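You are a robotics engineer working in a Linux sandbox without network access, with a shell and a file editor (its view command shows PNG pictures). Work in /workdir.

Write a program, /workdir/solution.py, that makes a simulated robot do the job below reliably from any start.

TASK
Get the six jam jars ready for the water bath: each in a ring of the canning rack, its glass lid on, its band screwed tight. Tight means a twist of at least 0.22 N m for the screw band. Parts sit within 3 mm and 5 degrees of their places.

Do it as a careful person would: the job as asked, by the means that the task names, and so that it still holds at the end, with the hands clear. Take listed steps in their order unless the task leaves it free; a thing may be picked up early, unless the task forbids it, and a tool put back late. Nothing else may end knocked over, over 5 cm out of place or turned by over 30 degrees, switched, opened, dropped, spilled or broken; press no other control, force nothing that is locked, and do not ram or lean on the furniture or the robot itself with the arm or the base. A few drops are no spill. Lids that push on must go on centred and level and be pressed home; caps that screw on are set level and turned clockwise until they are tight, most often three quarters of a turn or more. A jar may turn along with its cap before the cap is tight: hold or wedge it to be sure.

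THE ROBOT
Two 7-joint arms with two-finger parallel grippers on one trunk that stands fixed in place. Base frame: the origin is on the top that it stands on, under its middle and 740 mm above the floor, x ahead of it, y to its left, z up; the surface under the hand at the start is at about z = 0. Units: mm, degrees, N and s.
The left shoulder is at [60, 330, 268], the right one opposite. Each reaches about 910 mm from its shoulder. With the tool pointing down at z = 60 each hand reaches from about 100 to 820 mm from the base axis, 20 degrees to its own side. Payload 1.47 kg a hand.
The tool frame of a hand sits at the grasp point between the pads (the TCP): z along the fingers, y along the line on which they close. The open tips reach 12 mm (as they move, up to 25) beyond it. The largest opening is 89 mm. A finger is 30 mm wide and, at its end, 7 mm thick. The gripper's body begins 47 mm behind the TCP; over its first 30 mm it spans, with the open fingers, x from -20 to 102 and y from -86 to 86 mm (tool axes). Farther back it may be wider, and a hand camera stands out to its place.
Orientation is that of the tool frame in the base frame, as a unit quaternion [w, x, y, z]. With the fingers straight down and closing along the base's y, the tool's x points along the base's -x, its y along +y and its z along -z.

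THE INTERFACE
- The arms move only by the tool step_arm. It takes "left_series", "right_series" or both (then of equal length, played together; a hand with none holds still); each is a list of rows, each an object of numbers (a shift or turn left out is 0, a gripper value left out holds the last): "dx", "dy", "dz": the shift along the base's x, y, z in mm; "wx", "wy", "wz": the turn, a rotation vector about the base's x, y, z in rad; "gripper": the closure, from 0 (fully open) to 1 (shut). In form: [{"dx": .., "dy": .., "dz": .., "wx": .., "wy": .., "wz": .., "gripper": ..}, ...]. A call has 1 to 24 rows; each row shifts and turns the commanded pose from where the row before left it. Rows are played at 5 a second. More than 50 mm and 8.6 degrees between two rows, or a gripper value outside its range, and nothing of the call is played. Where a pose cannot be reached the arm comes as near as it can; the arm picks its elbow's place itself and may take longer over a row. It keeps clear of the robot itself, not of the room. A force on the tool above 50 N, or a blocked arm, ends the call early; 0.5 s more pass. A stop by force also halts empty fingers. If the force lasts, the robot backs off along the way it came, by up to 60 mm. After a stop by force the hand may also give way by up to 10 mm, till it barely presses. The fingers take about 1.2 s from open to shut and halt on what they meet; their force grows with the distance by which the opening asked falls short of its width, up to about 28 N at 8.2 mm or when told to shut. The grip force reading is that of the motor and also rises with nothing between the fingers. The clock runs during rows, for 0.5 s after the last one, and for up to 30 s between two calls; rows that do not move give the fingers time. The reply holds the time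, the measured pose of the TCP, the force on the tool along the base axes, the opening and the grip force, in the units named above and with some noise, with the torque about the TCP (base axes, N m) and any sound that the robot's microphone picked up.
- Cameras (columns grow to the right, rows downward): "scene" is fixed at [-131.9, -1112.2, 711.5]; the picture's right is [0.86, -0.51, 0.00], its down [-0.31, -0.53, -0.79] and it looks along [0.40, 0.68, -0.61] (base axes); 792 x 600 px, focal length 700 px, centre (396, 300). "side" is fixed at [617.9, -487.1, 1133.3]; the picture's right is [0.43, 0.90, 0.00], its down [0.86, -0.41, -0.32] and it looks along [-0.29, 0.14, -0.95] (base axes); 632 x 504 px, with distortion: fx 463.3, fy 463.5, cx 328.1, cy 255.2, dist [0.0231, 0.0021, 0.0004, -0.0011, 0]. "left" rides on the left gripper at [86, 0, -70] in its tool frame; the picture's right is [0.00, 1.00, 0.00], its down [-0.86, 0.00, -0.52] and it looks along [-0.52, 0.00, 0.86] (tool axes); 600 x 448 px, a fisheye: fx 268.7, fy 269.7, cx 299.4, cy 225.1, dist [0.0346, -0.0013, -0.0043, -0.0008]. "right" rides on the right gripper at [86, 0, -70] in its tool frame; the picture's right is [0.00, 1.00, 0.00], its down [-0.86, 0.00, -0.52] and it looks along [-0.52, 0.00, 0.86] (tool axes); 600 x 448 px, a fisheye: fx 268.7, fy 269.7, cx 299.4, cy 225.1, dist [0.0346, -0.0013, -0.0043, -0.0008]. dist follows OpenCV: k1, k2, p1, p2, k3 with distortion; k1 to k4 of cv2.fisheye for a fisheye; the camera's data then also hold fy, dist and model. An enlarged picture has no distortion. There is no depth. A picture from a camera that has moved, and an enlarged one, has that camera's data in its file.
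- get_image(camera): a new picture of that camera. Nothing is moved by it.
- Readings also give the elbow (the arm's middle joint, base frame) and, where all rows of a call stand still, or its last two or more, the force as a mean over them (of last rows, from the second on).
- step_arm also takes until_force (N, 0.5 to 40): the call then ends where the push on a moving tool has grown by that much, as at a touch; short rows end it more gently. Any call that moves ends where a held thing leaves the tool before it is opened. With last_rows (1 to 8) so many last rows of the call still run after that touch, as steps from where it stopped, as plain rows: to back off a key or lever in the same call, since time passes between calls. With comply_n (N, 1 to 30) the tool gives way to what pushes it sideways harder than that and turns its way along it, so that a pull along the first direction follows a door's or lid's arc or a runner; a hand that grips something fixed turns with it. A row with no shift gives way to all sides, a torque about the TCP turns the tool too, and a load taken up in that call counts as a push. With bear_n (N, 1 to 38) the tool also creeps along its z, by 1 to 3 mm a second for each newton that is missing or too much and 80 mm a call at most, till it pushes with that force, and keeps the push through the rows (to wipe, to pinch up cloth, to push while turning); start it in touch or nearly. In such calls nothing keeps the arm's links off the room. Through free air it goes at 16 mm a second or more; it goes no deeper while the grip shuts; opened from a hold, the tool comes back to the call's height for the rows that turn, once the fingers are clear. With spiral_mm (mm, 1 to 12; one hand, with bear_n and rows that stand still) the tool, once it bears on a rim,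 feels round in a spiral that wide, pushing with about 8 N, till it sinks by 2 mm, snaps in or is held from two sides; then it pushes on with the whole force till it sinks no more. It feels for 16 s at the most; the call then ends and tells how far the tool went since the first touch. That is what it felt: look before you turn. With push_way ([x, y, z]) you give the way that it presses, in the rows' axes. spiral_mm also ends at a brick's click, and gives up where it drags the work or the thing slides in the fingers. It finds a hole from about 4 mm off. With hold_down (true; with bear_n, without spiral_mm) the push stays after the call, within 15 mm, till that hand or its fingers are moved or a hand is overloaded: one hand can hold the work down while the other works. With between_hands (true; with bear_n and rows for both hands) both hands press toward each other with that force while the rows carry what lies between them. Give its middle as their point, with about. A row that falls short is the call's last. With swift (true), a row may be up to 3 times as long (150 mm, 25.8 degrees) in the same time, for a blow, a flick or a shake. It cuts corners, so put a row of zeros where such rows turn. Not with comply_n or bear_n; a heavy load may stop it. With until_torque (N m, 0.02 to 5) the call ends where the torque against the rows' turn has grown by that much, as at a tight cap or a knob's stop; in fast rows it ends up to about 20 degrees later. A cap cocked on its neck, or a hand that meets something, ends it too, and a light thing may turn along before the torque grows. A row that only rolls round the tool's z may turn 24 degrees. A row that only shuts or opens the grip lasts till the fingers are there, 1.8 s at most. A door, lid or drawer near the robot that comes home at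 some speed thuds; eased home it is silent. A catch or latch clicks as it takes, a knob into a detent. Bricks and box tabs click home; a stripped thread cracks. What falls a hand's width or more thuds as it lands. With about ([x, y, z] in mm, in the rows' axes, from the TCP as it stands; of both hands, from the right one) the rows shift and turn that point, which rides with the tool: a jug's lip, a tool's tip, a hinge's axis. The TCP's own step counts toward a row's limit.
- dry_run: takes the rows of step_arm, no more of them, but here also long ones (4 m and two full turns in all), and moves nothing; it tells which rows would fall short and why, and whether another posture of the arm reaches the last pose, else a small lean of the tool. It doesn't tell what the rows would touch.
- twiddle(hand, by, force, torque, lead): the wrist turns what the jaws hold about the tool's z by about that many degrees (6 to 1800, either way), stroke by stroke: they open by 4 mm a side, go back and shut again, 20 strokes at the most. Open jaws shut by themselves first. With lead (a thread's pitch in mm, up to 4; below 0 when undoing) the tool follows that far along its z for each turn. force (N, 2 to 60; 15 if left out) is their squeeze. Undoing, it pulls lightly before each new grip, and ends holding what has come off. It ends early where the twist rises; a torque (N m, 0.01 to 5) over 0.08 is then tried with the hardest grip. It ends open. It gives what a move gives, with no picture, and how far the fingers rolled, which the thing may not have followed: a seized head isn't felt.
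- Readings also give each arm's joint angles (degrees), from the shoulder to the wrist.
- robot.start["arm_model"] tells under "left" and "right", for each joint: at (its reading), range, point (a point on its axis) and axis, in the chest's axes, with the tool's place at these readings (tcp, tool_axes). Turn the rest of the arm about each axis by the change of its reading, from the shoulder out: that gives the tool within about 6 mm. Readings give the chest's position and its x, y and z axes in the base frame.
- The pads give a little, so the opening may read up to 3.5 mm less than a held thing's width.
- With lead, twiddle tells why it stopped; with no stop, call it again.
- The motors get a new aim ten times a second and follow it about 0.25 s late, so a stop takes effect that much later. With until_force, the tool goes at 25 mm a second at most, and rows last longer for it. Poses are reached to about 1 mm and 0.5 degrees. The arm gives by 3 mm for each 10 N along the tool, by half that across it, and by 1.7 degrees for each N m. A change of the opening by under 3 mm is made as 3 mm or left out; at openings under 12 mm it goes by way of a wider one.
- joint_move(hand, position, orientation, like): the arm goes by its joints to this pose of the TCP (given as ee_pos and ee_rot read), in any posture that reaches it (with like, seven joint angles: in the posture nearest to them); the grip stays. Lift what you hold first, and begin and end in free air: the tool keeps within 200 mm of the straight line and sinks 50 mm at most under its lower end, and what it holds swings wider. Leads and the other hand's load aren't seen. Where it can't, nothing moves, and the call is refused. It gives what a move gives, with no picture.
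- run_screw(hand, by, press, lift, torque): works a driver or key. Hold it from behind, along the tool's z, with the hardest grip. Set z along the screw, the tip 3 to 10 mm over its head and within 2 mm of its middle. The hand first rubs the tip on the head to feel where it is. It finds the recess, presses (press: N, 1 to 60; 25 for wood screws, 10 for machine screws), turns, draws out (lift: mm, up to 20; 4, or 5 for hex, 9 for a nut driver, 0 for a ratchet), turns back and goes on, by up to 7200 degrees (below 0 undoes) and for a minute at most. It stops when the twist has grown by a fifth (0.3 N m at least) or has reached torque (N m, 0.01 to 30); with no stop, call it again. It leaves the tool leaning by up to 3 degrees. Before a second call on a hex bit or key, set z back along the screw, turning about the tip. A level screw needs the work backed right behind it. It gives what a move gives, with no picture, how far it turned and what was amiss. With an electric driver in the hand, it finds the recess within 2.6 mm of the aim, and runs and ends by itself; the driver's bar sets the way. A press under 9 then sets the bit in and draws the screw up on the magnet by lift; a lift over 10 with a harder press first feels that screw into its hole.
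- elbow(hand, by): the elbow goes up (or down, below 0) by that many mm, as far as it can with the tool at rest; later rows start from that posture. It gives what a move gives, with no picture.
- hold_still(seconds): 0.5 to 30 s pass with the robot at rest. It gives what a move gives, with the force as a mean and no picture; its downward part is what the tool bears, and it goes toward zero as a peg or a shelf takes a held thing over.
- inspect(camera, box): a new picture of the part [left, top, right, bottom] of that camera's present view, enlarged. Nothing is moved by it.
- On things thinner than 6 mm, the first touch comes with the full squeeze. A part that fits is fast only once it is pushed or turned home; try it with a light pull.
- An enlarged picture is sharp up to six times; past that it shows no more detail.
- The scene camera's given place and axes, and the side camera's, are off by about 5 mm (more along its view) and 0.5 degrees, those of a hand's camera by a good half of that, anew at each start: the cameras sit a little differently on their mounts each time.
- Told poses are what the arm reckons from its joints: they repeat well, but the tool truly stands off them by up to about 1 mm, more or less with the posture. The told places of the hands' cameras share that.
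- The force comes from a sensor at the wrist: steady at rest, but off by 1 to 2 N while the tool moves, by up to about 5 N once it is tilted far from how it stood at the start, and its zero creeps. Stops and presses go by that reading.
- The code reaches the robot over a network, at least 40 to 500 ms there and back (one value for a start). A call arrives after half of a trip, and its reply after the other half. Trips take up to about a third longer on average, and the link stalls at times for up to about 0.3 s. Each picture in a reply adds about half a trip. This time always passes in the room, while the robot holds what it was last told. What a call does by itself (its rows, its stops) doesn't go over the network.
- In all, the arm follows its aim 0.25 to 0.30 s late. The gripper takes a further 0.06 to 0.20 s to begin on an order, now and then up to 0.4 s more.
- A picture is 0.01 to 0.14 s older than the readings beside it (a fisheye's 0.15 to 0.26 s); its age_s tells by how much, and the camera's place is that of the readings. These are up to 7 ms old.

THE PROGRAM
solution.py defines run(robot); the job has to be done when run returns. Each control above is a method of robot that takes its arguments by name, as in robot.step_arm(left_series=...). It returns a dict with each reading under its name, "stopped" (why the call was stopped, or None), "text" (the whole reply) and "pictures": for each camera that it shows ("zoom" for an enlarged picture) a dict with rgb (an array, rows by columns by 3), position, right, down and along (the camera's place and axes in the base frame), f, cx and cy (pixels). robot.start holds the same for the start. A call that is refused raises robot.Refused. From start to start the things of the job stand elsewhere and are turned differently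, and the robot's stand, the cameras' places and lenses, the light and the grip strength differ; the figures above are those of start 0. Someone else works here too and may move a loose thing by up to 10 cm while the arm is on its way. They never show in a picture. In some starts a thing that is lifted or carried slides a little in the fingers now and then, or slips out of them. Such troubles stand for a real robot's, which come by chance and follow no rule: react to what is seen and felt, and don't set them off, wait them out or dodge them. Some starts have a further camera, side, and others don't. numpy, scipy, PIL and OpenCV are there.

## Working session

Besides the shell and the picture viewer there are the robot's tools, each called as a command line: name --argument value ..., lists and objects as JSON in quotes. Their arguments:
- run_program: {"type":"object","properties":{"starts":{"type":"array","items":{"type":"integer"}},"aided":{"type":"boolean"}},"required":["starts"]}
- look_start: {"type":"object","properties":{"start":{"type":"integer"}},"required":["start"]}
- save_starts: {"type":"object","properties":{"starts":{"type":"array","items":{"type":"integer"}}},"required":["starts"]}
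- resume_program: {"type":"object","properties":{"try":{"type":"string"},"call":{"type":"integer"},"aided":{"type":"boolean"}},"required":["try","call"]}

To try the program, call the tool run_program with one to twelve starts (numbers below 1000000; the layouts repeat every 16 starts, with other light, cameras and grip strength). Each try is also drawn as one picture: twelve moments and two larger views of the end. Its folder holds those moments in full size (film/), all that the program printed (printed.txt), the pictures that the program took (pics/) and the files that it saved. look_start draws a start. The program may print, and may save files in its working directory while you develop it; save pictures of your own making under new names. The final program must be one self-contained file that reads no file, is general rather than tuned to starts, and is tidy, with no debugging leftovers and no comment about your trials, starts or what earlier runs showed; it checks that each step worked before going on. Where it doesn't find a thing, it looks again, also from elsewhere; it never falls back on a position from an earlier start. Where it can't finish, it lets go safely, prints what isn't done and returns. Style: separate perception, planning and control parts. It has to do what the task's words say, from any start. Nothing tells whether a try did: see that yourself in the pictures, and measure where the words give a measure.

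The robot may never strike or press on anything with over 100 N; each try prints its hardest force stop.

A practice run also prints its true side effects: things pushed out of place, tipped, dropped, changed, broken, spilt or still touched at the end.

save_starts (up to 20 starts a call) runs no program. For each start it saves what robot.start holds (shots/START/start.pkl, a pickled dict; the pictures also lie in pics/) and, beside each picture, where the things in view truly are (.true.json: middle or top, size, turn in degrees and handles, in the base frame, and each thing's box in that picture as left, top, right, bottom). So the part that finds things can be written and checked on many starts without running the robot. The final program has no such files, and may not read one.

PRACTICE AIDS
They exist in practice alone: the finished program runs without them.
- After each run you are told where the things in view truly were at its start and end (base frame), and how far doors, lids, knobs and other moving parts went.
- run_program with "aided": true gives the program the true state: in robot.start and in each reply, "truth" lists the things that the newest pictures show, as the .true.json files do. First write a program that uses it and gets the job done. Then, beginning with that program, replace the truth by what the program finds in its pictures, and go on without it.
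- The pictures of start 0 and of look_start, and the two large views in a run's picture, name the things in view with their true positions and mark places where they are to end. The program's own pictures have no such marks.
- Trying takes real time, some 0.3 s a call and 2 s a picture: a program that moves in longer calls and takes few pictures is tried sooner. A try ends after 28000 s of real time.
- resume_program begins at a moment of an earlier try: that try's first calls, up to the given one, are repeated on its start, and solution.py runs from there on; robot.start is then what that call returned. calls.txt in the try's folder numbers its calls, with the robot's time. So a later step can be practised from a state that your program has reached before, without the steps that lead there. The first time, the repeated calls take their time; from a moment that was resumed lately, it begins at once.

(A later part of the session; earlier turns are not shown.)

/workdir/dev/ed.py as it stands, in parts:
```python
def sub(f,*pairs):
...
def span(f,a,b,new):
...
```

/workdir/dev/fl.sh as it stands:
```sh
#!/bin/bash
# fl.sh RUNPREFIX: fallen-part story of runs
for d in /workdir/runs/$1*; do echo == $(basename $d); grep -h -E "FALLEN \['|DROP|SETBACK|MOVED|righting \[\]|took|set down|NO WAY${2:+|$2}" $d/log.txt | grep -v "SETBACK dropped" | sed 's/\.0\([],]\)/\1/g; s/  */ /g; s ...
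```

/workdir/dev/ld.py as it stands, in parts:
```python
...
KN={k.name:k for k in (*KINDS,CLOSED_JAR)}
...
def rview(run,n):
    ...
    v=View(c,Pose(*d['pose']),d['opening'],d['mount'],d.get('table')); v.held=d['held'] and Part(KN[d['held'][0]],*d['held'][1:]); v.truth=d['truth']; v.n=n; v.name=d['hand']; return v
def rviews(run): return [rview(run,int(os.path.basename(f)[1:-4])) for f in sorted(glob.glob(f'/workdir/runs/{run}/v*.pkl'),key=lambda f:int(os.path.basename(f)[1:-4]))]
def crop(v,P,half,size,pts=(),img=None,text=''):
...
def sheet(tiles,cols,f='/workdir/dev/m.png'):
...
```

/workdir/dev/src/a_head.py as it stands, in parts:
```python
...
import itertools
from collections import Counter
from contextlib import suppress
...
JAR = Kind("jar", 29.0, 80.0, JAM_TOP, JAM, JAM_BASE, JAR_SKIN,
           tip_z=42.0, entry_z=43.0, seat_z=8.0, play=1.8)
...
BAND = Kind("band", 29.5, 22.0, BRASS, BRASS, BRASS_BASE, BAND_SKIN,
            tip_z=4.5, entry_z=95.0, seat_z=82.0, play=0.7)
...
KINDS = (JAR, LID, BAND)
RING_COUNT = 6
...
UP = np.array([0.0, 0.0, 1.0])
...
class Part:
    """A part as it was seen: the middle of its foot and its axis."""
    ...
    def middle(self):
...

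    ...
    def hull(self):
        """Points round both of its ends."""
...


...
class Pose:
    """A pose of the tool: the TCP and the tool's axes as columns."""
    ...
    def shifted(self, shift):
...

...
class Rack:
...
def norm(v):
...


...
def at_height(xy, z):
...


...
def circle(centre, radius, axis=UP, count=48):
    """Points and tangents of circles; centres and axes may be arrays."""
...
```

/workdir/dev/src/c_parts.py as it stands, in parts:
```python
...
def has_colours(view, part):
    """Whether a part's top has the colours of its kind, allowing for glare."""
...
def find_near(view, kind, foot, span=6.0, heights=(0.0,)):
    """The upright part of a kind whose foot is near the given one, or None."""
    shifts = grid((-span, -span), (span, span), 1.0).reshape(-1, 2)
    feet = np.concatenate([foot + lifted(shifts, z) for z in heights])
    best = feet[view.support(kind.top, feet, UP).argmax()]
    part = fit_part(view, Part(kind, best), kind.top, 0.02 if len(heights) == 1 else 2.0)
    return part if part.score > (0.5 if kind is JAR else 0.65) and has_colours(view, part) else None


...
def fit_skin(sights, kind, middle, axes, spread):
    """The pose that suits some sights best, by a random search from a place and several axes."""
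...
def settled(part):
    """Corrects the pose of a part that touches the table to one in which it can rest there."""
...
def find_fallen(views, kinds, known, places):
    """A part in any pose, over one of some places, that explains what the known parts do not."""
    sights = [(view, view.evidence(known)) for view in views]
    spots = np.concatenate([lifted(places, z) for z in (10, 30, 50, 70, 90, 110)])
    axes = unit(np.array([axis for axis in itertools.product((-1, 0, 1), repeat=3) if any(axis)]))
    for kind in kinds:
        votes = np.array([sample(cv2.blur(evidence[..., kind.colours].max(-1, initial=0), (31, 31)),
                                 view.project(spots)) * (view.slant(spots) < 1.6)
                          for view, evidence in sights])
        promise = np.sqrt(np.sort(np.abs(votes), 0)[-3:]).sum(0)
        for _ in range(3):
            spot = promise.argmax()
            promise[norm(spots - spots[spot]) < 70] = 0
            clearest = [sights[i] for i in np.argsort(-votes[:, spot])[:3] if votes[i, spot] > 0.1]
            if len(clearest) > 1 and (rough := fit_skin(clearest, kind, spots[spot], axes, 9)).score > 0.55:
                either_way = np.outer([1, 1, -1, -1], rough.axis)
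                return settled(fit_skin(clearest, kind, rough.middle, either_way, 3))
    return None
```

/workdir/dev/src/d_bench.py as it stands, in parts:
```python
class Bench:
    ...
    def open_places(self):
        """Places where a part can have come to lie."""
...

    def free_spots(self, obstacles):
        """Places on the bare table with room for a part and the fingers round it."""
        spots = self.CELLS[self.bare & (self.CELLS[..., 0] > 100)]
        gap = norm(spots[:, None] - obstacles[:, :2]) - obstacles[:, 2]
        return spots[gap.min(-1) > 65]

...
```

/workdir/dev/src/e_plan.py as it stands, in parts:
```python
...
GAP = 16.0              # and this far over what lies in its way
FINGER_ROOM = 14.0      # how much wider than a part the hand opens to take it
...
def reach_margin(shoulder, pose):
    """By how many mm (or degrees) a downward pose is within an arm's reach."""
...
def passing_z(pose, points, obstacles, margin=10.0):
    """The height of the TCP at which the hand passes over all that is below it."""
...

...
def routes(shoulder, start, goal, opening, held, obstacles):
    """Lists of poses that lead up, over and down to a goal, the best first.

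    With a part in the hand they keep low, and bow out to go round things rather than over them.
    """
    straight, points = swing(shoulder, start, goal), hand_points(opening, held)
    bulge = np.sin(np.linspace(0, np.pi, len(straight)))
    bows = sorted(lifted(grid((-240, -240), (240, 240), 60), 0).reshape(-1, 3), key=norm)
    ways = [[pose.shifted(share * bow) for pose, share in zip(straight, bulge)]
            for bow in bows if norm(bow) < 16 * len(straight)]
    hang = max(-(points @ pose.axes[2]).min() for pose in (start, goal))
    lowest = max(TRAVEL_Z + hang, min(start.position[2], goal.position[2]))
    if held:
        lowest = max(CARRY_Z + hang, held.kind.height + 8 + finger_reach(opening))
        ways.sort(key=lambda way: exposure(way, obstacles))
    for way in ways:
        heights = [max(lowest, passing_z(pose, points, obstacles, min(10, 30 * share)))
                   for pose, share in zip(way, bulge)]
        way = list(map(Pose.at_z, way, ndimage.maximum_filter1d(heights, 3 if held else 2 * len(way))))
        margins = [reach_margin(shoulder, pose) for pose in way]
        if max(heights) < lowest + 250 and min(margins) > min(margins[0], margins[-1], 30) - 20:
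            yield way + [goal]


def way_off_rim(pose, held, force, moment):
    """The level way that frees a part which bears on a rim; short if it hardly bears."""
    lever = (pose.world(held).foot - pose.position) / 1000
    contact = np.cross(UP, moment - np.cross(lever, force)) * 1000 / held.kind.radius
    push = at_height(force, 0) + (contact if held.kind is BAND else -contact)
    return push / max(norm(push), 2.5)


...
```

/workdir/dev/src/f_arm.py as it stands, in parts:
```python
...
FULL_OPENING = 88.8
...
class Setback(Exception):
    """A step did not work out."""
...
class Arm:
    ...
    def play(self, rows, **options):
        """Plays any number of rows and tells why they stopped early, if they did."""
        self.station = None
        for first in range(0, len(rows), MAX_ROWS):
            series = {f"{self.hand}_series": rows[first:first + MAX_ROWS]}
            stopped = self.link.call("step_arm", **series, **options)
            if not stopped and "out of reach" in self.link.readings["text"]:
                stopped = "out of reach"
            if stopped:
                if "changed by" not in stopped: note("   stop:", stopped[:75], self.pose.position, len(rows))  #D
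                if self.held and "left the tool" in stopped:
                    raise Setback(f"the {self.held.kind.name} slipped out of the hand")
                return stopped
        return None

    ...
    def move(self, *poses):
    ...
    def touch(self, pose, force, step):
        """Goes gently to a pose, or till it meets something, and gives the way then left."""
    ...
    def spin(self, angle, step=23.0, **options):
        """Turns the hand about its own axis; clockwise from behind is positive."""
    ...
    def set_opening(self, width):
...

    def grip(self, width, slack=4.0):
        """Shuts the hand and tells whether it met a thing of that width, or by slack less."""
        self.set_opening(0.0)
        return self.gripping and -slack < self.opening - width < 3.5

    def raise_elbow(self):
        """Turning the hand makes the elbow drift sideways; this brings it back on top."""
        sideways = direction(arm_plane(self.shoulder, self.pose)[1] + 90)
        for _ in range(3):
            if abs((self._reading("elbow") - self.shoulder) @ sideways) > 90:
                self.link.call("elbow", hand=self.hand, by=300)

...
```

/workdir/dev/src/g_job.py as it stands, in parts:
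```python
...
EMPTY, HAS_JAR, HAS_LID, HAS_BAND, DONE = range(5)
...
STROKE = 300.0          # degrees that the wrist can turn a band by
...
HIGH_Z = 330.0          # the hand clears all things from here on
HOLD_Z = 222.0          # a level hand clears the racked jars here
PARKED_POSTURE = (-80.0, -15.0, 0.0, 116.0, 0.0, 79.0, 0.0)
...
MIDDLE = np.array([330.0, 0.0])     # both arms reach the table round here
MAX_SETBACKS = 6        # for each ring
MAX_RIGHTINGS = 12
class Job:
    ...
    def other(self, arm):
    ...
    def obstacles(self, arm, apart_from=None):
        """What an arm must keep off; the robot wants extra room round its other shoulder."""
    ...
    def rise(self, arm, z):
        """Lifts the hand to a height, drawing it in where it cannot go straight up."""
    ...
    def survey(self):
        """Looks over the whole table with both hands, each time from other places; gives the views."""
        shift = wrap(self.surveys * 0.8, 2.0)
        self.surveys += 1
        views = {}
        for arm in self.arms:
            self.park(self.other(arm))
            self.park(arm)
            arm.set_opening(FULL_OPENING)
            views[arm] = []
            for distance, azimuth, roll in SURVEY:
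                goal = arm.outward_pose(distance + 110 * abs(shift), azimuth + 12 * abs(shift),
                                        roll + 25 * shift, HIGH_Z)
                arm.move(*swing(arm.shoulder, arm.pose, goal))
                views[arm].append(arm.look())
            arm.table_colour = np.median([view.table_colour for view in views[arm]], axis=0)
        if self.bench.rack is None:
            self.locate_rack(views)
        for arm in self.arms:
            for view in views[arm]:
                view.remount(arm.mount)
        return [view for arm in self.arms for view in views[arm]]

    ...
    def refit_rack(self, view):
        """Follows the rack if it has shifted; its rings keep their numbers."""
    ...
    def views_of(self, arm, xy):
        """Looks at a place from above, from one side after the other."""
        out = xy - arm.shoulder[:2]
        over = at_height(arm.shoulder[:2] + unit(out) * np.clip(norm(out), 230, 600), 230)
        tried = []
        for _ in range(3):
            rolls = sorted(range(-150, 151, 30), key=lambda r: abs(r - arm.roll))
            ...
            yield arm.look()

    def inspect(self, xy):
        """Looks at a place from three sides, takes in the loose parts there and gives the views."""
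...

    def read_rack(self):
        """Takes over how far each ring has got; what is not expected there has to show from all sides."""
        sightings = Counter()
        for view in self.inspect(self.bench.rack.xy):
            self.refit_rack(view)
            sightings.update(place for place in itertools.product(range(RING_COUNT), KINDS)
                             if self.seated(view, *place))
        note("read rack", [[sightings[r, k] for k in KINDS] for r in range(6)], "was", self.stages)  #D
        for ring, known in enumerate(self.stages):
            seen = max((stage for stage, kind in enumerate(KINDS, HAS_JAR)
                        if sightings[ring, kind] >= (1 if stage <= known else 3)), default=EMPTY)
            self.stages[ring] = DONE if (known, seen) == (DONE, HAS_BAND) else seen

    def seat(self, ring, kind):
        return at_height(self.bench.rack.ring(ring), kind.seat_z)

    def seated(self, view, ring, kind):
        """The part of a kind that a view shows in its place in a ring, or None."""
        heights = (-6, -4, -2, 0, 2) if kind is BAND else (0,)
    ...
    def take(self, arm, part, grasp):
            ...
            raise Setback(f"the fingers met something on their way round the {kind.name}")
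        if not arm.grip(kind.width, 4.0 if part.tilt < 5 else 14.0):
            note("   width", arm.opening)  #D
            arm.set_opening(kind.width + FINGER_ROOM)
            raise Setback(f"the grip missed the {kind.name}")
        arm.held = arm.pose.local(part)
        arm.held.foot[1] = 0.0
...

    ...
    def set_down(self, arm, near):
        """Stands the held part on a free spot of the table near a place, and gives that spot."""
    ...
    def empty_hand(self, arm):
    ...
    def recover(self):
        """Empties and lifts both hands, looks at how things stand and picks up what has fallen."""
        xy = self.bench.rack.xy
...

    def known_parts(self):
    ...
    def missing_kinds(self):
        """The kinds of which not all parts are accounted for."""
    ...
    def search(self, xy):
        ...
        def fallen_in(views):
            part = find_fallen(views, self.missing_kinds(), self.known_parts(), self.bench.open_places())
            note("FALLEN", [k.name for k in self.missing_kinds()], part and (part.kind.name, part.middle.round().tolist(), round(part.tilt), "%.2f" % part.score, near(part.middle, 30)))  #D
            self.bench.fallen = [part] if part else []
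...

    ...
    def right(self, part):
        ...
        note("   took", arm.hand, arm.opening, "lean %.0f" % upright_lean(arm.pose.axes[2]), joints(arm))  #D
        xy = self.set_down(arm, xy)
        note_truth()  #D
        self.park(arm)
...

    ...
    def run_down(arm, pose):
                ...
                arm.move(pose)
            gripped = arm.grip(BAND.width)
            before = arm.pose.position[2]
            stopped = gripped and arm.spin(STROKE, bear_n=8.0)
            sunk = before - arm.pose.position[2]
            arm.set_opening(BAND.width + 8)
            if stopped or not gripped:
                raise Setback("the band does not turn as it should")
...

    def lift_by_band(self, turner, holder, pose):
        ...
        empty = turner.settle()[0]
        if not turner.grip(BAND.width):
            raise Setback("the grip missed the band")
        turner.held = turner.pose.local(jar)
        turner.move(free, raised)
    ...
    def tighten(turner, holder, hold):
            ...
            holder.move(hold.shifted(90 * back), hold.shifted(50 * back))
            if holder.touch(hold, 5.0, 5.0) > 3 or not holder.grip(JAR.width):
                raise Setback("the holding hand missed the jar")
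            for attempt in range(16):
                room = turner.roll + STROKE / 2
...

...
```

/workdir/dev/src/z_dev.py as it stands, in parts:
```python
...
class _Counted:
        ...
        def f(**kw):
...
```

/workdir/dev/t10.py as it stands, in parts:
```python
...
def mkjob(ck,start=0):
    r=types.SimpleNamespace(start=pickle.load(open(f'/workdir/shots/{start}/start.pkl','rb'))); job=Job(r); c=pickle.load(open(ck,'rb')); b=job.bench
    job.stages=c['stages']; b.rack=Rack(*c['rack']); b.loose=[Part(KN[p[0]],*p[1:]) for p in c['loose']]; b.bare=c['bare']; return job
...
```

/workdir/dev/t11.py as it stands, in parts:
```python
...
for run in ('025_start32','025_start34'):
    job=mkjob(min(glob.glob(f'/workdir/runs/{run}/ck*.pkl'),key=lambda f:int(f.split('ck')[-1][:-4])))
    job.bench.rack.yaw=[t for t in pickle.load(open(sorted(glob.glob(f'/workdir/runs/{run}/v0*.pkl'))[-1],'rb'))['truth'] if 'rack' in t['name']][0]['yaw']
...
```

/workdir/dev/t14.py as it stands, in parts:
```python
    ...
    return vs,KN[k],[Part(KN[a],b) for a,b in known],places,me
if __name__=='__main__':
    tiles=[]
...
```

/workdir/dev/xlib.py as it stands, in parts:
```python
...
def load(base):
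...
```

```bash
cd /workdir; dev/fl.sh 035_start32 "stop:|read rack" | cut -c1-150; dev/fl.sh 035_start38 "stop:" | cut -c1-150
```

```text
== 035_start32
[207] DROP jar [ 382.1 -208.1 122.1] from rack 80
[228] read rack [[3 0 0] [3 0 0] [3 0 0] [3 0 0] [3 0 0] [3 0 0]] was [0 1 1 1 1 1]
[312] DROP lid [ 480.2 -381.3 133.2] from rack 139
[327] read rack [[0 3 0] [3 0 0] [3 0 0] [0 3 0] [3 0 0] [0 3 0]] was [2 1 1 2 1 2]
[382] SETBACK no lid was within reach
[397] read rack [[0 3 0] [3 0 0] [0 3 0] [0 3 0] [0 2 0] [0 3 0]] was [2 1 2 2 2 2]
[410] SETBACK no lid was within reach
[423] read rack [[0 3 0] [3 0 0] [0 3 0] [0 3 0] [0 2 0] [0 2 0]] was [2 1 2 2 2 2]
[435] SETBACK no lid was within reach
[450] read rack [[0 3 0] [3 0 0] [0 3 0] [0 3 0] [0 2 0] [0 2 0]] was [2 1 2 2 2 2]
[462] SETBACK no lid was within reach
[475] read rack [[0 3 0] [3 0 0] [0 3 0] [0 3 0] [0 2 0] [0 3 0]] was [2 1 2 2 2 2]
[487] SETBACK no lid was within reach
[500] read rack [[0 3 0] [3 0 0] [0 3 0] [0 3 0] [0 2 0] [0 3 0]] was [2 1 2 2 2 2]
[514] SETBACK no lid was within reach
[527] read rack [[0 3 0] [3 0 0] [0 3 0] [0 3 0] [0 2 0] [0 3 0]] was [2 1 2 2 2 2]
[846] DROP closed jar [ 446.7 -330.3 283.8] from rack 81
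[862] read rack [[0 0 2] [3 0 0] [0 0 3] [0 0 3] [0 0 3] [0 0 2]] was [4 1 4 4 0 3]
[903] DROP closed jar [ 442.8 -331.4 260.8] from rack 78
[919] read rack [[0 0 2] [3 0 0] [0 0 3] [0 0 3] [0 0 0] [0 0 2]] was [4 1 4 4 0 3]
[932] FALLEN [closed jar jar lid band] (closed jar [460 -341 68] 66 0.80 r[457 -339 66] y92 t68)
[938] took right 56.8 lean 8 [-6 7 3 135 4 45 20]
[944] set down [ 460. -120. 0.] gap 4.1 lean -58 [21 49 36 96 -58 103 162]
[975] DROP closed jar [ 444.5 -332.4 167.4] from rack 80
[991] read rack [[0 0 2] [3 0 0] [0 0 3] [0 0 3] [1 0 0] [0 0 2]] was [4 1 4 4 0 3]
[1004] FALLEN [closed jar jar lid band] (closed jar [441 -348 65] 73 0.76 r[444 -345 66] y2 t74)
[1004] righting []
[1004] SETBACK no jar was within reach
[1016] read rack [[0 0 2] [3 0 0] [0 0 3] [0 0 3] [1 0 0] [0 0 2]] was [4 1 4 4 0 3]
[1028] FALLEN [closed jar jar lid band] (closed jar [441 -348 66] 73 0.80 r[444 -345 66] y2 t74)
[1028] righting []
[1028] SETBACK no jar was within reach
[1040] read rack [[0 0 2] [3 0 0] [0 0 3] [0 0 3] [1 0 0] [0 0 2]] was [4 1 4 4 0 3]
[1053] FALLEN [closed jar jar lid band] (closed jar [445 -348 69] 75 0.77 r[444 -345 66] y2 t74)
[1060] took right 61.6 lean -40 [-8 16 24 127 -41 70 150]
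[1066] set down [ 440. -560. 0.] gap -1.2 lean -66 [-24 10 5 158 -144 56 172]
[1086] FALLEN [closed jar jar lid band] (closed jar [444 -580 30] 90 0.78 r[441 -578 29] y48 t90)
[1092] took right 57.2 lean -0 [-42 17 8 130 -5 33 14]
[1097] set down [ 440. -580. 0.] gap -2.9 lean -66 [-67 16 44 156 -144 62 162]
[1165] DROP closed jar [ 449.1 -252.1 151.3] from rack 80
[1183] read rack [[0 0 2] [3 0 0] [0 0 3] [0 0 3] [0 0 0] [0 0 2]] was [4 1 4 4 0 0]
[1195] FALLEN [closed jar jar lid band] (closed jar [451 -251 52] 2 1.23 g[450 -252 88] y-168 t0 r[450 -251 48] y77 t0)
[1201] took right 59.2 lean 0 [14 -1 -2 142 0 39 3]
[1206] set down [ 460. -120. 0.] gap 0.0 lean 2 [21 10 7 129 -2 43 1]
[1238] DROP closed jar [ 451.6 -280.3 147.3] from rack 75
[1253] read rack [[0 0 2] [3 0 0] [0 0 3] [0 0 3] [0 0 0] [0 0 0]] was [4 1 4 4 0 0]
[1265] FALLEN [closed jar jar lid band] (closed jar [461 -348 86] 2 1.18 g[461 -348 122] y24 t0 r[461 -347 82] y-70 t0 s[461 -347 120] y23 t
[1271] took right 59.2 lean -0 [5 -5 -8 140 -1 45 -62]
[1276] set down [ 420. -480. 0.] gap -0.0 lean -2 [-4 -2 -19 145 2 36 -62]
[1388] read rack [[0 0 2] [3 0 0] [0 0 3] [0 0 3] [0 0 0] [0 0 2]] was [4 1 4 4 0 4]
== 035_start38
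[199] DROP jar [ 514.7 320.7 167.5] from rack 264
[303] DROP lid [ 424.2 182.1 139.9] from rack 99
[331] FALLEN [lid] (lid [519 282 26] 128 0.68 g[520 281 25] y-108 t123)
[344] FALLEN [lid] (lid [520 282 25] 126 0.70 g[520 281 25] y-108 t123)
[350] took left 50.8 lean -32 [34 13 -26 142 106 16 -121]
[352] stop: stopped in row 10 (left hand): the held thing left the tool; the commanded [ 516.5 331.7 71.3] 16
[352] SETBACK the lid slipped out of the hand
[455] stop: stopped in row 9 (right hand): the held thing left the tool; the commanded [ 242.2 -153.3 86.8] 21
[455] SETBACK the lid slipped out of the hand
[524] DROP band [330.5 -72.8 84. ] from rack 178
[615] DROP band [ 187.6 118.9 85.8] from rack 180
[649] FALLEN [band] (band [177 100 22] 25 1.36 )
[656] took left 59.2 lean -16 [20 -18 57 166 3 33 120]
[661] set down [ 200. -100. 0.] gap 0.7 lean -41 [42 36 51 125 -76 73 151]
[809] DROP closed jar [ 367.4 180.3 284.5] from rack 78
[838] FALLEN [closed jar jar lid band] (closed jar [385 184 70] 30 1.34 g[403 184 102] y-73 t32 r[382 183 67] y-180 t32)
[844] took left 58.9 lean -24 [8 -15 20 170 -1 1 15]
[849] set down [ 500. 340. 0.] gap -3.0 lean -53 [-94 -47 120 160 22 -28 53]
[881] DROP closed jar [ 368.2 182.5 147.4] from rack 81
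[909] FALLEN [closed jar jar lid band] (closed jar [377 171 72] 22 1.51 g[385 159 105] y159 t25 r[376 173 68] y47 t25)
[915] took left 58.3 lean -0 [43 -10 -16 148 -4 41 -17]
[920] set down [ 400. 280. 0.] gap -0.5 lean -22 [33 -22 -35 171 -8 8 -22]
[952] DROP closed jar [ 370. 181.8 147.4] from rack 79
[979] FALLEN [closed jar jar lid band] (closed jar [363 168 72] 27 1.25 g[354 154 103] y177 t29 r[364 171 68] y73 t29)
[985] took left 59.2 lean -40 [-24 -27 78 151 -18 44 114]
[991] set down [ 400. 280. 0.] gap -10.7 lean -32 [-19 1 42 140 -29 62 144]
[1024] DROP closed jar [ 368.9 182.8 147.1] from rack 81
[1051] FALLEN [closed jar jar lid band] (closed jar [374 167 70] 29 1.34 g[383 150 101] y-114 t31 r[375 170 67] y146 t31)
[1057] took left 61.2 lean 16 [22 3 8 132 -4 60 -10]
[1059] stop: stopped in row 5 (left hand): the held thing left the tool; the commanded p [ 392.4 195.5 153.2] 15
[1059] SETBACK the closed jar slipped out of the hand
[1086] FALLEN [closed jar jar lid band] (closed jar [373 170 71] 23 1.42 g[377 155 104] y-113 t24 r[373 172 67] y144 t24)
[1092] took left 60.9 lean -0 [24 -10 4 148 1 41 -18]
[1097] set down [ 400. 280. 0.] gap -4.6 lean -20 [22 -18 -17 168 14 11 -38]
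[1129] DROP closed jar [ 368.8 181.6 146.6] from rack 79
[1156] FALLEN [closed jar jar lid band] (closed jar [416 287 30] 90 0.60 r[414 283 29] y167 t90)
[1169] FALLEN [closed jar jar lid band] (closed jar [414 287 30] 90 0.73 r[414 283 29] y167 t90)
[1175] took left 57.7 lean 25 [-2 8 -3 144 36 42 41]
[1177] stop: stopped in row 6 (left hand): the held thing left the tool; the commanded p [ 410.5 286.3 118.5] 16
[1177] SETBACK the closed jar slipped out of the hand
[1204] FALLEN [closed jar jar lid band] (closed jar [441 241 30] 90 0.74 r[440 239 29] y-28 t89)
[1210] took left 57.7 lean 0 [-7 7 19 145 -5 28 80]
[1215] set down [ 500. 340. 0.] gap -4.2 lean -66 [-15 15 32 155 -127 64 164]
[1216] stop: stopped in row 1 (left hand): the force on the tool passed its limit at 50 [ 493.3 335.3 58.7] 1
[1499] stop: stopped in row 5 (left hand): the held thing left the tool; the commanded p [ 435.3 60.4 211.4] 7
[1499] SETBACK the closed jar slipped out of the hand
```

```bash
cd /workdir/dev; cat > t23.py <<'E'
from ld import *
import types
def note(*a): pass
def mkjob(ck,start=0):
    r=types.SimpleNamespace(start=pickle.load(open(f'/workdir/shots/{start}/start.pkl','rb'))); job=Job(r); c=pickle.load(open(ck,'rb')); b=job.bench
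    job.stages=c['stages']; b.rack=Rack(*c['rack']); b.loose=[Part(KN[p[0]],*p[1:]) for p in c['loose']]; b.bare=c['bare']; return job
def topmap(job,centre,half=250,k=2):
    im=np.full((2*half*k,2*half*k,3),255,np.uint8); P=lambda xy:(int((centre[1]+half-xy[1])*k),int((centre[0]+half-xy[0])*k))
    for x,y,r,t in job.obstacles(job.arms[0]): cv2.circle(im,P((x,y)),int(r*k),(int(min(255,t*2)),0,255-int(min(255,t*2))),1); cv2.putText(im,'%d'%t,P((x,y+6)),0,.3,(0,0,0))
    return im
if __name__=='__main__':
    tiles=[]
    for run,n,xy in (('035_start32',382,(487,-409)),('035_start35',2000,(502,104))):
        ck=max((f for f in glob.glob(f'/workdir/runs/{run}/ck*.pkl') if int(f.split('ck')[-1][:-4])<=n),key=lambda f:int(f.split('ck')[-1][:-4]))
        job=mkjob(ck); print(job.bench.rack,[(p.kind.name,p.xy) for p in job.bench.loose])
        tiles.append(cv2.resize(topmap(job,xy,150),(448,448),interpolation=cv2.INTER_AREA))
        best=min((int(os.path.basename(f)[1:-4]) for f in glob.glob(f'/workdir/runs/{run}/v*.pkl') if int(os.path.basename(f)[1:-4])>(330 if n<1000 else 700)),key=lambda m:norm(pickle.load(open(f'/workdir/runs/{run}/v%03d.pkl'%m,'rb'))['pose'][0]-[*xy,230]))
        tiles.append(crop(rview(run,best),at_height(xy,0),150,448))
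    sheet(tiles,4)
E
python3 t23.py; cd ..; dev/fl.sh 035_start35 "stop:" | cut -c1-150;  dev/fl.sh 035_start40 "stop:" | cut -c1-150
```

```text
Rack(xy=array([ 377.47, -287.84]), yaw=np.float64(87.27793015897893)) [('band', array([ 189.53, -332.2 ])), ('band', array([ 210.75, -650.43])), ('band', array([ 414.31, -755.76])), ('band', array([ 443.69, -537.3 ])), ('band', array([ 320.47, -498.6 ])), ('band', array([ 573.28, -680.63])), ('lid', array([ 487.88, -408.69]))]
Rack(xy=array([362.8 , 103.56]), yaw=np.float64(88.24419353846505)) []
== 035_start35
[153] SETBACK the grip missed the jar
[415] DROP band [ 469.1 166.1 136. ] from rack 125
[443] FALLEN [band] (band [502 104 11] 180 1.04 s[501 104 15] y175 t171)
[443] righting []
[544] SETBACK no band was within reach
[577] FALLEN [band] None
[614] FALLEN [band] (band [502 105 11] 180 0.68 s[502 104 15] y175 t171)
[629] FALLEN [band] (band [502 104 11] 180 1.17 s[502 104 15] y175 t171)
[629] righting []
[629] SETBACK no band was within reach
[655] FALLEN [band] (band [502 105 11] 180 1.18 s[502 104 15] y175 t171)
[655] righting []
[655] SETBACK no band was within reach
[680] FALLEN [band] (band [502 104 11] 180 1.13 s[502 104 15] y175 t171)
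[680] righting []
[680] SETBACK no band was within reach
[706] FALLEN [band] (band [502 104 11] 180 1.17 s[502 104 15] y175 t171)
[706] righting []
[706] SETBACK no band was within reach
[731] FALLEN [band] (band [502 105 11] 180 1.20 s[502 104 15] y175 t171)
[731] righting []
[731] SETBACK no band was within reach
[756] FALLEN [band] (band [502 104 11] 180 1.17 s[502 104 15] y175 t171)
[756] righting []
[791] DROP closed jar [ 364.2 183.5 284.9] from rack 80
[819] FALLEN [closed jar jar lid band] (closed jar [377 179 71] 23 1.42 g[391 176 104] y58 t24 r[375 180 67] y-154 t24 s[390 176 102] y-71 t
[825] took left 58.5 lean 8 [6 -4 18 141 4 51 9]
[830] set down [ 400. 280. 0.] gap -0.3 lean -15 [-2 -18 14 167 3 15 10]
[852] FALLEN [band] (band [502 103 11] 180 0.76 s[502 104 15] y175 t171)
[864] FALLEN [band] (band [503 104 19] 161 1.03 s[502 104 15] y175 t171)
[864] righting []
[978] DROP closed jar [ 293.5 144.1 284. ] from rack 80
[1007] FALLEN [band] None
[1043] FALLEN [band] None
[1083] DROP closed jar [ 295.1 145. 151.3] from rack 80
[1114] FALLEN [band] None
[1150] FALLEN [band] (band [502 104 11] 180 0.56 s[502 104 15] y175 t171)
[1165] FALLEN [band] (band [502 104 11] 180 1.14 s[502 104 15] y175 t171)
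[1165] righting []
[1195] DROP closed jar [ 294.9 144.3 283.2] from rack 79
[1224] FALLEN [band] None
[1260] FALLEN [band] (band [503 104 21] 157 0.63 s[502 104 15] y175 t171)
[1275] FALLEN [band] (band [503 103 11] 180 1.17 s[502 104 15] y175 t171)
[1275] righting []
[1305] DROP closed jar [ 297.5 146.1 236.3] from rack 78
[1334] FALLEN [band] None
[1370] FALLEN [band] (band [446 835 37] 68 1.06 )
[1384] FALLEN [band] (band [316 965 80] 60 0.86 )
[1389] SETBACK the fingers met something on their way round the band
[1421] FALLEN [band] (band [298 762 53] 65 0.72 )
[1433] FALLEN [band] None
[1463] DROP closed jar [ 295.1 147.2 285.3] from rack 81
[1491] FALLEN [band] None
[1527] FALLEN [band] (band [503 103 21] 156 0.57 s[502 104 15] y174 t171)
[1542] FALLEN [band] (band [503 104 11] 180 1.18 s[502 104 15] y174 t171)
[1542] righting []
== 035_start40
[469] DROP closed jar [ 355. -399.6 235.9] from rack 81
[540] DROP closed jar [ 354.4 -400.8 152.6] from rack 79
[600] stop: stopped in row 5 (right hand): the held thing left the tool; the commanded [ 354.9 -401.3 212.1] 7
[600] SETBACK the closed jar slipped out of the hand
[660] DROP closed jar [ 352.1 -399.6 283. ] from rack 80
[823] DROP closed jar [ 287.4 -519.8 283.9] from rack 78
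[882] stop: stopped in row 5 (right hand): the held thing left the tool; the commanded [ 285.6 -519.3 230.2] 7
[882] SETBACK the closed jar slipped out of the hand
[939] DROP closed jar [ 283.9 -518.6 260.7] from rack 80
[996] DROP closed jar [ 285. -520.1 284.1] from rack 80
[1055] DROP closed jar [ 281.5 -521.4 282.2] from rack 83
[1083] FALLEN [closed jar jar lid band] (closed jar [297 -518 71] 21 1.24 g[310 -517 104] y-149 t22 r[295 -519 67] y14 t22 s[309 -517 103] y
[1089] took right 60.0 lean -0 [-34 -20 -4 158 -1 42 -25]
[1091] stop: stopped in row 6 (right hand): the held thing left the tool; the commanded [ 241. -594.3 153.7] 13
[1091] SETBACK the closed jar slipped out of the hand
[1120] FALLEN [closed jar jar lid band] (closed jar [283 -540 85] 3 0.88 g[281 -542 122] y-155 t0 r[281 -542 82] y9 t0 s[281 -542 120] y-135
[1126] took right 59.2 lean -0 [-26 -25 -19 158 -11 46 -69]
[1131] set down [ 220. -600. 0.] gap -0.9 lean -1 [-34 -17 -28 159 -12 37 -72]
[1236] DROP closed jar [ 424.1 -439.3 284.2] from rack 81
[1265] FALLEN [closed jar jar lid band] (closed jar [424 -435 45] 0 1.18 g[423 -438 89] y137 t0 r[423 -438 48] y-169 t0 s[423 -438 87] y146 
[1271] took right 58.8 lean -0 [-12 -3 -4 147 0 37 -126]
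[1276] set down [ 480. -340. 0.] gap 1.4 lean -0 [-5 5 3 139 0 36 -130]
[1346] DROP closed jar [ 422.7 -438.9 259.4] from rack 79
[1374] FALLEN [closed jar jar lid band] (closed jar [419 -439 45] 0 1.18 g[423 -440 89] y-43 t0 r[422 -440 48] y121 t0 s[422 -440 87] y-23 t
[1380] took right 58.4 lean 0 [-22 -4 6 147 0 36 -117]
[1385] set down [ 380. -300. 0.] gap 0.1 lean 0 [-11 -13 18 158 6 35 -125]
```

View /workdir/dev/m.png

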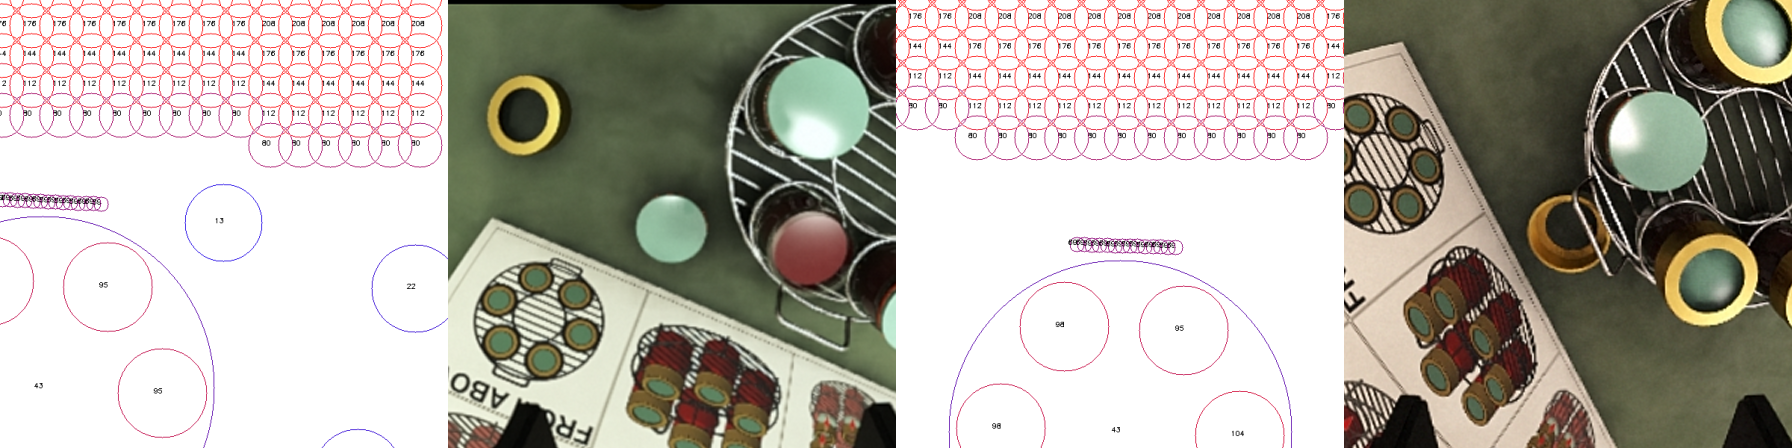

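```bash
cd /workdir/dev; grep -E "^\[(1183|1252|1253|1251|1250|136[0-2]) " ../runs/035_start32/log.txt ../runs/035_start40/log.txt -h | cut -c1-150; ls ../runs/035_start32/v11[78]*.pkl ../runs/035_start40/v12[45]*.pkl  ../runs/035_start40/v13[56]*.pkl| xargs -n1 basename | tr '\n' ' '
```

```text
[1183 2060s]    rack [ 378.1 -288.3] 87.15 0.59
[1183 2060s]    rack [ 377.6 -288.3] 87.12 0.54
[1183 2060s]    rack [ 377.3 -288.3] 87.13 0.59
[1183 2060s] read rack [[0, 0, 2], [3, 0, 0], [0, 0, 3], [0, 0, 3], [0, 0, 0], [0, 0, 2]] was [4, 1, 4, 4, 0, 0]
[1183 2060s] ODD glass lid [428.0, -566.0, 81.0] tilt 0 [74.0, 87.0]
[1183 2060s] ODD screw band [428.0, -566.0, 79.0] tilt 0 [68.0, 90.0]
[1253 2185s]    rack [ 378.  -288.6] 87.17 0.57
[1253 2185s]    rack [ 377.8 -288.1] 87.15 0.54
[1253 2185s]    rack [ 377.6 -288.1] 87.14 0.61
[1253 2185s] read rack [[0, 0, 2], [3, 0, 0], [0, 0, 3], [0, 0, 3], [0, 0, 0], [0, 0, 0]] was [4, 1, 4, 4, 0, 0]
[1253 2185s] ODD red jam jar [461.0, -347.0, 82.0] tilt 0 [42.0, 122.0]
[1253 2185s] ODD glass lid [460.0, -122.0, 81.0] tilt 0 [74.0, 87.0]
[1253 2185s] ODD glass lid [461.0, -348.0, 122.0] tilt 0 [116.0, 129.0]
[1253 2185s] ODD screw band [461.0, -347.0, 120.0] tilt 0 [110.0, 131.0]
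[1360 2376s]    way [448, -251, 151] [449, -252, 151] [448, -253, 151] [448, -252, 151] [448, -251, 151]
[1252 2035s]    rack [ 353.7 -479.1] 90.62 0.53
[1252 2035s]    rack [ 354.4 -479.1] 90.62 0.54
[1252 2035s]    rack [ 354.3 -479. ] 90.65 0.54
[1252 2035s] read rack [[0, 0, 3], [0, 0, 3], [0, 0, 0], [0, 0, 3], [0, 0, 2], [0, 0, 2]] was [4, 4, 0, 4, 3, 0]
[1252 2035s] ODD glass lid [219.0, -598.0, 81.0] tilt 0 [74.0, 87.0]
[1252 2035s] ODD screw band [219.0, -598.0, 79.0] tilt 0 [68.0, 89.0]
[1362 2224s]    rack [ 353.8 -479.2] 90.65 0.5
[1362 2224s]    rack [ 354.1 -479. ] 90.65 0.55
[1362 2224s]    rack [ 354.1 -479.1] 90.65 0.54
[1362 2224s] read rack [[0, 0, 3], [0, 0, 3], [0, 0, 0], [0, 0, 3], [0, 0, 2], [0, 0, 2]] was [4, 4, 0, 4, 3, 0]
[1362 2224s] ODD glass lid [482.0, -343.0, 81.0] tilt 0 [74.0, 87.0]
[1362 2224s] ODD screw band [482.0, -343.0, 79.0] tilt 0 [68.0, 90.0]
v117.pkl v1175.pkl v1179.pkl v1183.pkl v1187.pkl v1244.pkl v1248.pkl v125.pkl v1252.pkl v1256.pkl v1354.pkl v1358.pkl v1362.pkl v1366.pkl 
```

```bash
cd /workdir/dev; python3 t20.py 035_start40 354.1 -479.1 90.62 1244 1248 1252 >/dev/null; cp m.png m1.png; python3 t20.py 035_start32 377.6 -288.3 87.13 1175 1179 1183 > /dev/null; python3 -c "
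import cv2,numpy as np
a=np.vstack([cv2.imread('m1.png'),cv2.imread('m.png')]); cv2.imwrite('m.png',a)"
```

```text
(no output)
```

View /workdir/dev/m.png

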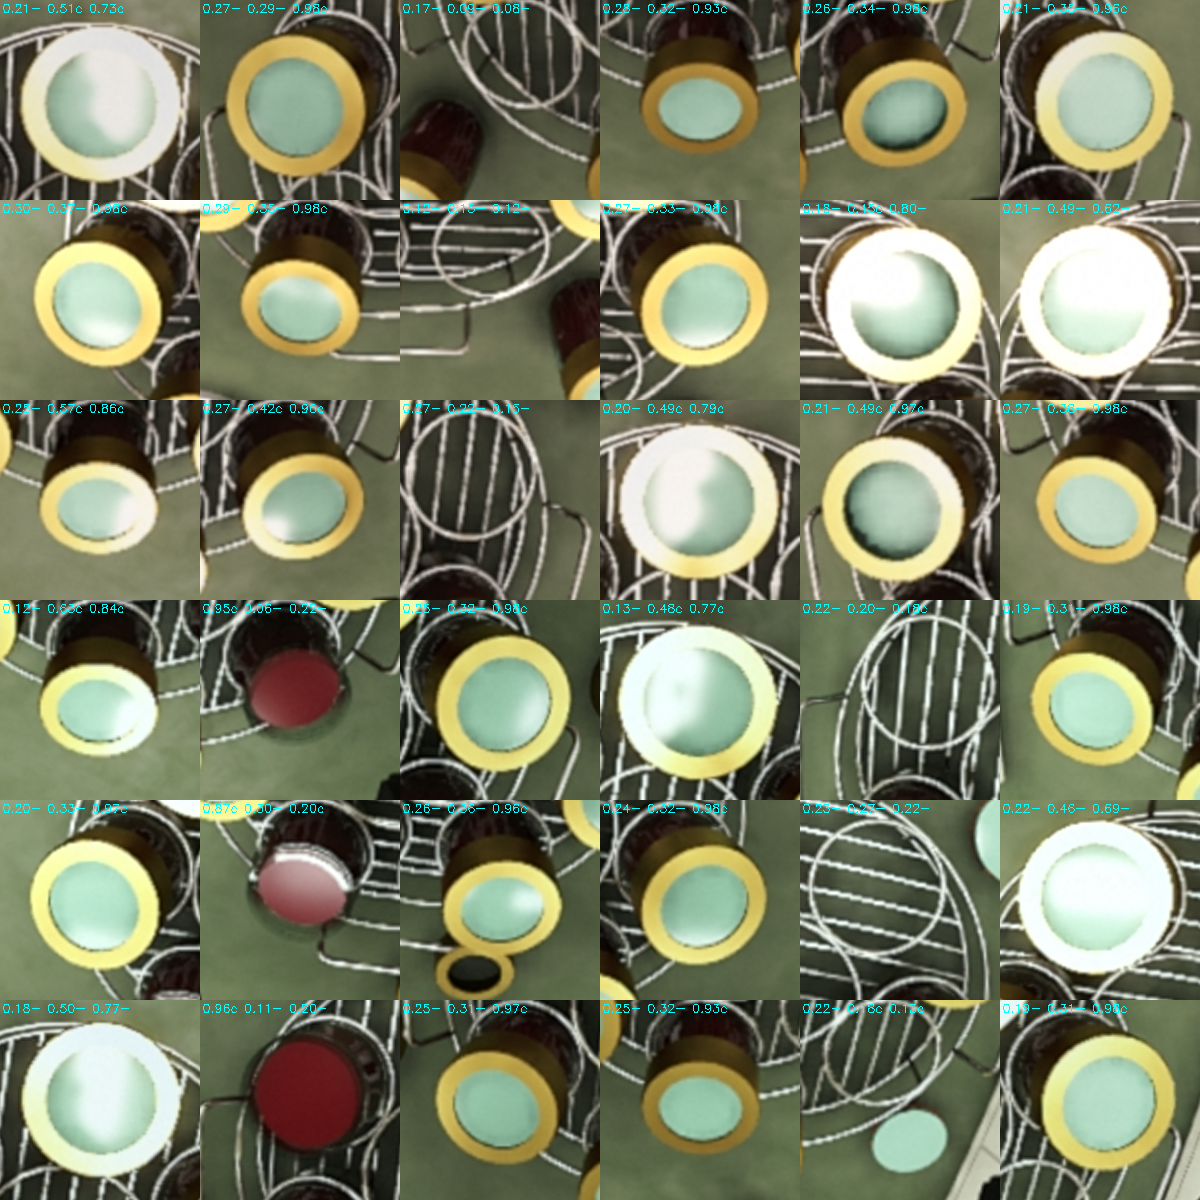

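```bash
cd /workdir/dev; cp -r src src_035; cat ed.py; cat > e1.py <<'E'
from ed import *
sub('c_parts', '''    return part if part.score > (0.5 if kind is JAR else 0.65) and has_colours(view, part) else None
''', '''    enough = (0.5 if kind is JAR else 0.65) if has_colours(view, part) else 0.85
    return part if part.score > enough else None
''')
sub('c_parts', '''    """The upright part of a kind whose foot is near the given one, or None."""
''', '''    """The upright part of a kind whose foot is near the given one, or None.

    Where glare has washed out its colours, its edges have to be all the plainer.
    """
''')
sub('c_parts', '''    """A part in any pose, over one of some places, that explains what the known parts do not."""''',
 '''    """Yields parts in any pose, over some places, that explain what the known parts do not."""''')
sub('c_parts', '''                return settled(fit_skin(clearest, kind, rough.middle, either_way, 3))
    return None
''', '''                yield settled(fit_skin(clearest, kind, rough.middle, either_way, 3))
''')
sub('d_bench', '''    def free_spots(self''', '''    def bears(self, part):
        """Whether a part has something to rest on where it seems to be."""
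        xy = part.middle[:2]
        return (part.hull()[:, 2].min() < 8 or norm(xy - self.rack.xy) < 170
                or any(norm(xy - other.xy) < 60 for other in self.loose))

    def free_spots(self''')
sub('g_job', '''            part = find_fallen(views, self.missing_kinds(), self.known_parts(), self.bench.open_places())
''', '''            parts = find_fallen(views, self.missing_kinds(), self.known_parts(), self.bench.open_places())
            part = next(filter(self.bench.bears, parts), None)
''')
span('g_job', '    def read_rack(self):', '    def seat(self', '''    def read_rack(self):
        """Takes over how far each ring has got; on what is not expected there, two views have to agree."""
        sightings = defaultdict(list)
        for view in self.inspect(self.bench.rack.xy):
            self.refit_rack(view)
            for place in itertools.product(range(RING_COUNT), KINDS):
                if part := self.seated(view, *place):
                    sightings[place].append(part.xy)
        note("read rack", [[len(sightings[r, k]) for k in KINDS] for r in range(6)], "was", self.stages)  #D
        for ring, known in enumerate(self.stages):
            seen = EMPTY
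            for stage, kind in enumerate(KINDS, HAS_JAR):
                agreed = any(norm(a - b) < 3 for a, b in itertools.combinations(sightings[ring, kind], 2))
                if agreed or sightings[ring, kind] and stage <= known:
                    seen = stage
            self.stages[ring] = DONE if (known, seen) == (DONE, HAS_BAND) else seen

''')
sub('a_head', 'from collections import Counter', 'from collections import defaultdict')
E
python3 e1.py; grep -n "Counter" src/*; sed -n '/def read_rack/,/def seated/p' src/g_job.py
```

```text
def sub(f,*pairs):
    s=open('/workdir/dev/src/'+f).read()
    for a,b in zip(pairs[::2],pairs[1::2]):
        assert s.count(a)==1,(f,a,s.count(a)); s=s.replace(a,b)
    open('/workdir/dev/src/'+f,'w').write(s)
def span(f,a,b,new):
    s=open('/workdir/dev/src/'+f).read(); i=s.index(a); j=s.index(b,i) if b else len(s); open('/workdir/dev/src/'+f,'w').write(s[:i]+new+s[j:])
src/a_head.py:12:from collections import Counter
src/g_job.py:186:        sightings = Counter()
    def read_rack(self):
        """Takes over how far each ring has got; what is not expected there has to show from all sides."""
        sightings = Counter()
        for view in self.inspect(self.bench.rack.xy):
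            self.refit_rack(view)
            sightings.update(place for place in itertools.product(range(RING_COUNT), KINDS)
                             if self.seated(view, *place))
        note("read rack", [[sightings[r, k] for k in KINDS] for r in range(6)], "was", self.stages)  #D
        for ring, known in enumerate(self.stages):
            seen = max((stage for stage, kind in enumerate(KINDS, HAS_JAR)
                        if sightings[ring, kind] >= (1 if stage <= known else 3)), default=EMPTY)
            self.stages[ring] = DONE if (known, seen) == (DONE, HAS_BAND) else seen

    def seat(self, ring, kind):
        return at_height(self.bench.rack.ring(ring), kind.seat_z)

    def seated(self, view, ring, kind):Traceback (most recent call last):
  File "/workdir/dev/e1.py", line 2, in <module>
    sub('c_parts', '''    return part if part.score > (0.5 if kind is JAR else 0.65) and has_colours(view, part) else None
    ~~~^^^^^^^^^^^^^^^^^^^^^^^^^^^^^^^^^^^^^^^^^^^^^^^^^^^^^^^^^^^^^^^^^^^^^^^^^^^^^^^^^^^^^^^^^^^^^^^^^^^^^^^^^^^^^^^^^^^
    ''', '''    enough = (0.5 if kind is JAR else 0.65) if has_colours(view, part) else 0.85
    ^^^^^^^^^^^^^^^^^^^^^^^^^^^^^^^^^^^^^^^^^^^^^^^^^^^^^^^^^^^^^^^^^^^^^^^^^^^^^^^^^^^^^^^^
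        return part if part.score > enough else None
        ^^^^^^^^^^^^^^^^^^^^^^^^^^^^^^^^^^^^^^^^^^^^
    ''')
    ^^^^
  File "/workdir/dev/ed.py", line 2, in sub
    s=open('/workdir/dev/src/'+f).read()
      ~~~~^^^^^^^^^^^^^^^^^^^^^^^
FileNotFoundError: [Errno 2] No such file or directory: '/workdir/dev/src/c_parts'
```

```bash
cd /workdir/dev; diff -rq src src_035 && echo unchanged; sed -i -E "s/^(sub|span)\('([a-z]_[a-z]+)'/\1('\2.py'/" e1.py; python3 e1.py; grep -n "Counter\|defaultdict" src/*; diff -rq src src_035
```

```text
unchanged
src/a_head.py:12:from collections import defaultdict
src/g_job.py:186:        sightings = defaultdict(list)
Files src/a_head.py and src_035/a_head.py differ
Files src/c_parts.py and src_035/c_parts.py differ
Files src/d_bench.py and src_035/d_bench.py differ
Files src/g_job.py and src_035/g_job.py differ
```

```bash
cd /workdir/dev; cat > e2.py <<'E'
from ed import *
span('e_plan.py', '''    for way in ways:
        heights''', 'def way_off_rim', '''    for way in ways:
        heights = [max(lowest, passing_z(pose, points, obstacles, min(10, 30 * share)))
                   for pose, share in zip(way, bulge)]
        if max(heights) > lowest + 250:
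            continue
        heights = ndimage.maximum_filter1d(heights, 3 if held else 2 * len(way))
        if held:
            leaving = norm(np.array([pose.position - start.position for pose in way])[:, :2]) < 70
            heights = np.maximum(heights, leaving * start.position[2])
        way = list(map(Pose.at_z, way, heights))
        margins = [reach_margin(shoulder, pose) for pose in way]
        if min(margins) > min(margins[0], margins[-1], 30) - 20:
            yield way + [goal]


''')
sub('e_plan.py', '''    With a part in the hand they keep low, and bow out to go round things rather than over them.
''', '''    With a part in the hand they keep low once they have left its place, and bow out to go round
    things rather than over them.
''')
span('f_arm.py', '    def grip(self', '    def raise_elbow', '''    def grip(self, kind, slack=4.0):
        """Shuts the hand on a part; opens it again unless it met its width, or by slack less."""
        before = self.opening
        self.set_opening(0.0)
        if not (self.gripping and -slack < self.opening - kind.width < 3.5):
            note("   width", self.opening)  #D
            self.set_opening(before)
            raise Setback(f"the grip missed the {kind.name}")

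''')
sub('g_job.py', '''        if not arm.grip(kind.width, 4.0 if part.tilt < 5 else 14.0):
            note("   width", arm.opening)  #D
            arm.set_opening(kind.width + FINGER_ROOM)
            raise Setback(f"the grip missed the {kind.name}")
''', '''        arm.grip(kind, 4.0 if part.tilt < 5 else 14.0)
''', '''            gripped = arm.grip(BAND.width)
            before = arm.pose.position[2]
            stopped = gripped and arm.spin(STROKE, bear_n=8.0)
''', '''            arm.grip(BAND)
            before = arm.pose.position[2]
            stopped = arm.spin(STROKE, bear_n=8.0)
''', 'if stopped or not gripped:', 'if stopped:', '''        if not turner.grip(BAND.width):
            raise Setback("the grip missed the band")
''', '''        turner.grip(BAND)
''', '''            if holder.touch(hold, 5.0, 5.0) > 3 or not holder.grip(JAR.width):
                raise Setback("the holding hand missed the jar")
''', '''            if holder.touch(hold, 5.0, 5.0) > 3:
                raise Setback("the fingers met something on their way round the lifted jar")
            holder.grip(JAR)
''', '''        for arm in self.arms:
            self.empty_hand(arm)
        for arm in self.arms:
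            if not arm.station:
                xy = arm.pose.position[:2]
                self.rise(arm, 230.0)
                arm.set_opening(FULL_OPENING)
''', '''        for arm in self.arms:
            if arm.held or not arm.station:
                xy = arm.pose.position[:2]
                self.rise(arm, LOOK_Z)
                self.empty_hand(arm)
                arm.set_opening(FULL_OPENING)
''', '"""Empties and lifts both hands,', '"""Lifts and empties both hands,',
'np.clip(norm(out), 230, 600), 230)', 'np.clip(norm(out), 230, 600), LOOK_Z)',
'''HOLD_Z = 222.0 ''', '''LOOK_Z = 230.0          # from here a hand's camera has the whole rack in view
HOLD_Z = 222.0 ''',
'''        xy = self.set_down(arm, xy)
''', '''        arm.move(arm.pose.shifted(GAP * UP))
        xy = self.set_down(arm, xy)
''', 'MAX_SETBACKS = 6 ', 'MAX_SETBACKS = 8 ')
E
python3 e2.py; python3 build.py; grep -n "\.grip(" src/*
```

```text
1952 lines
src/g_job.py:255:        arm.grip(kind, 4.0 if part.tilt < 5 else 14.0)
src/g_job.py:545:            arm.grip(BAND)
src/g_job.py:575:        turner.grip(BAND)
src/g_job.py:595:            holder.grip(JAR)
```

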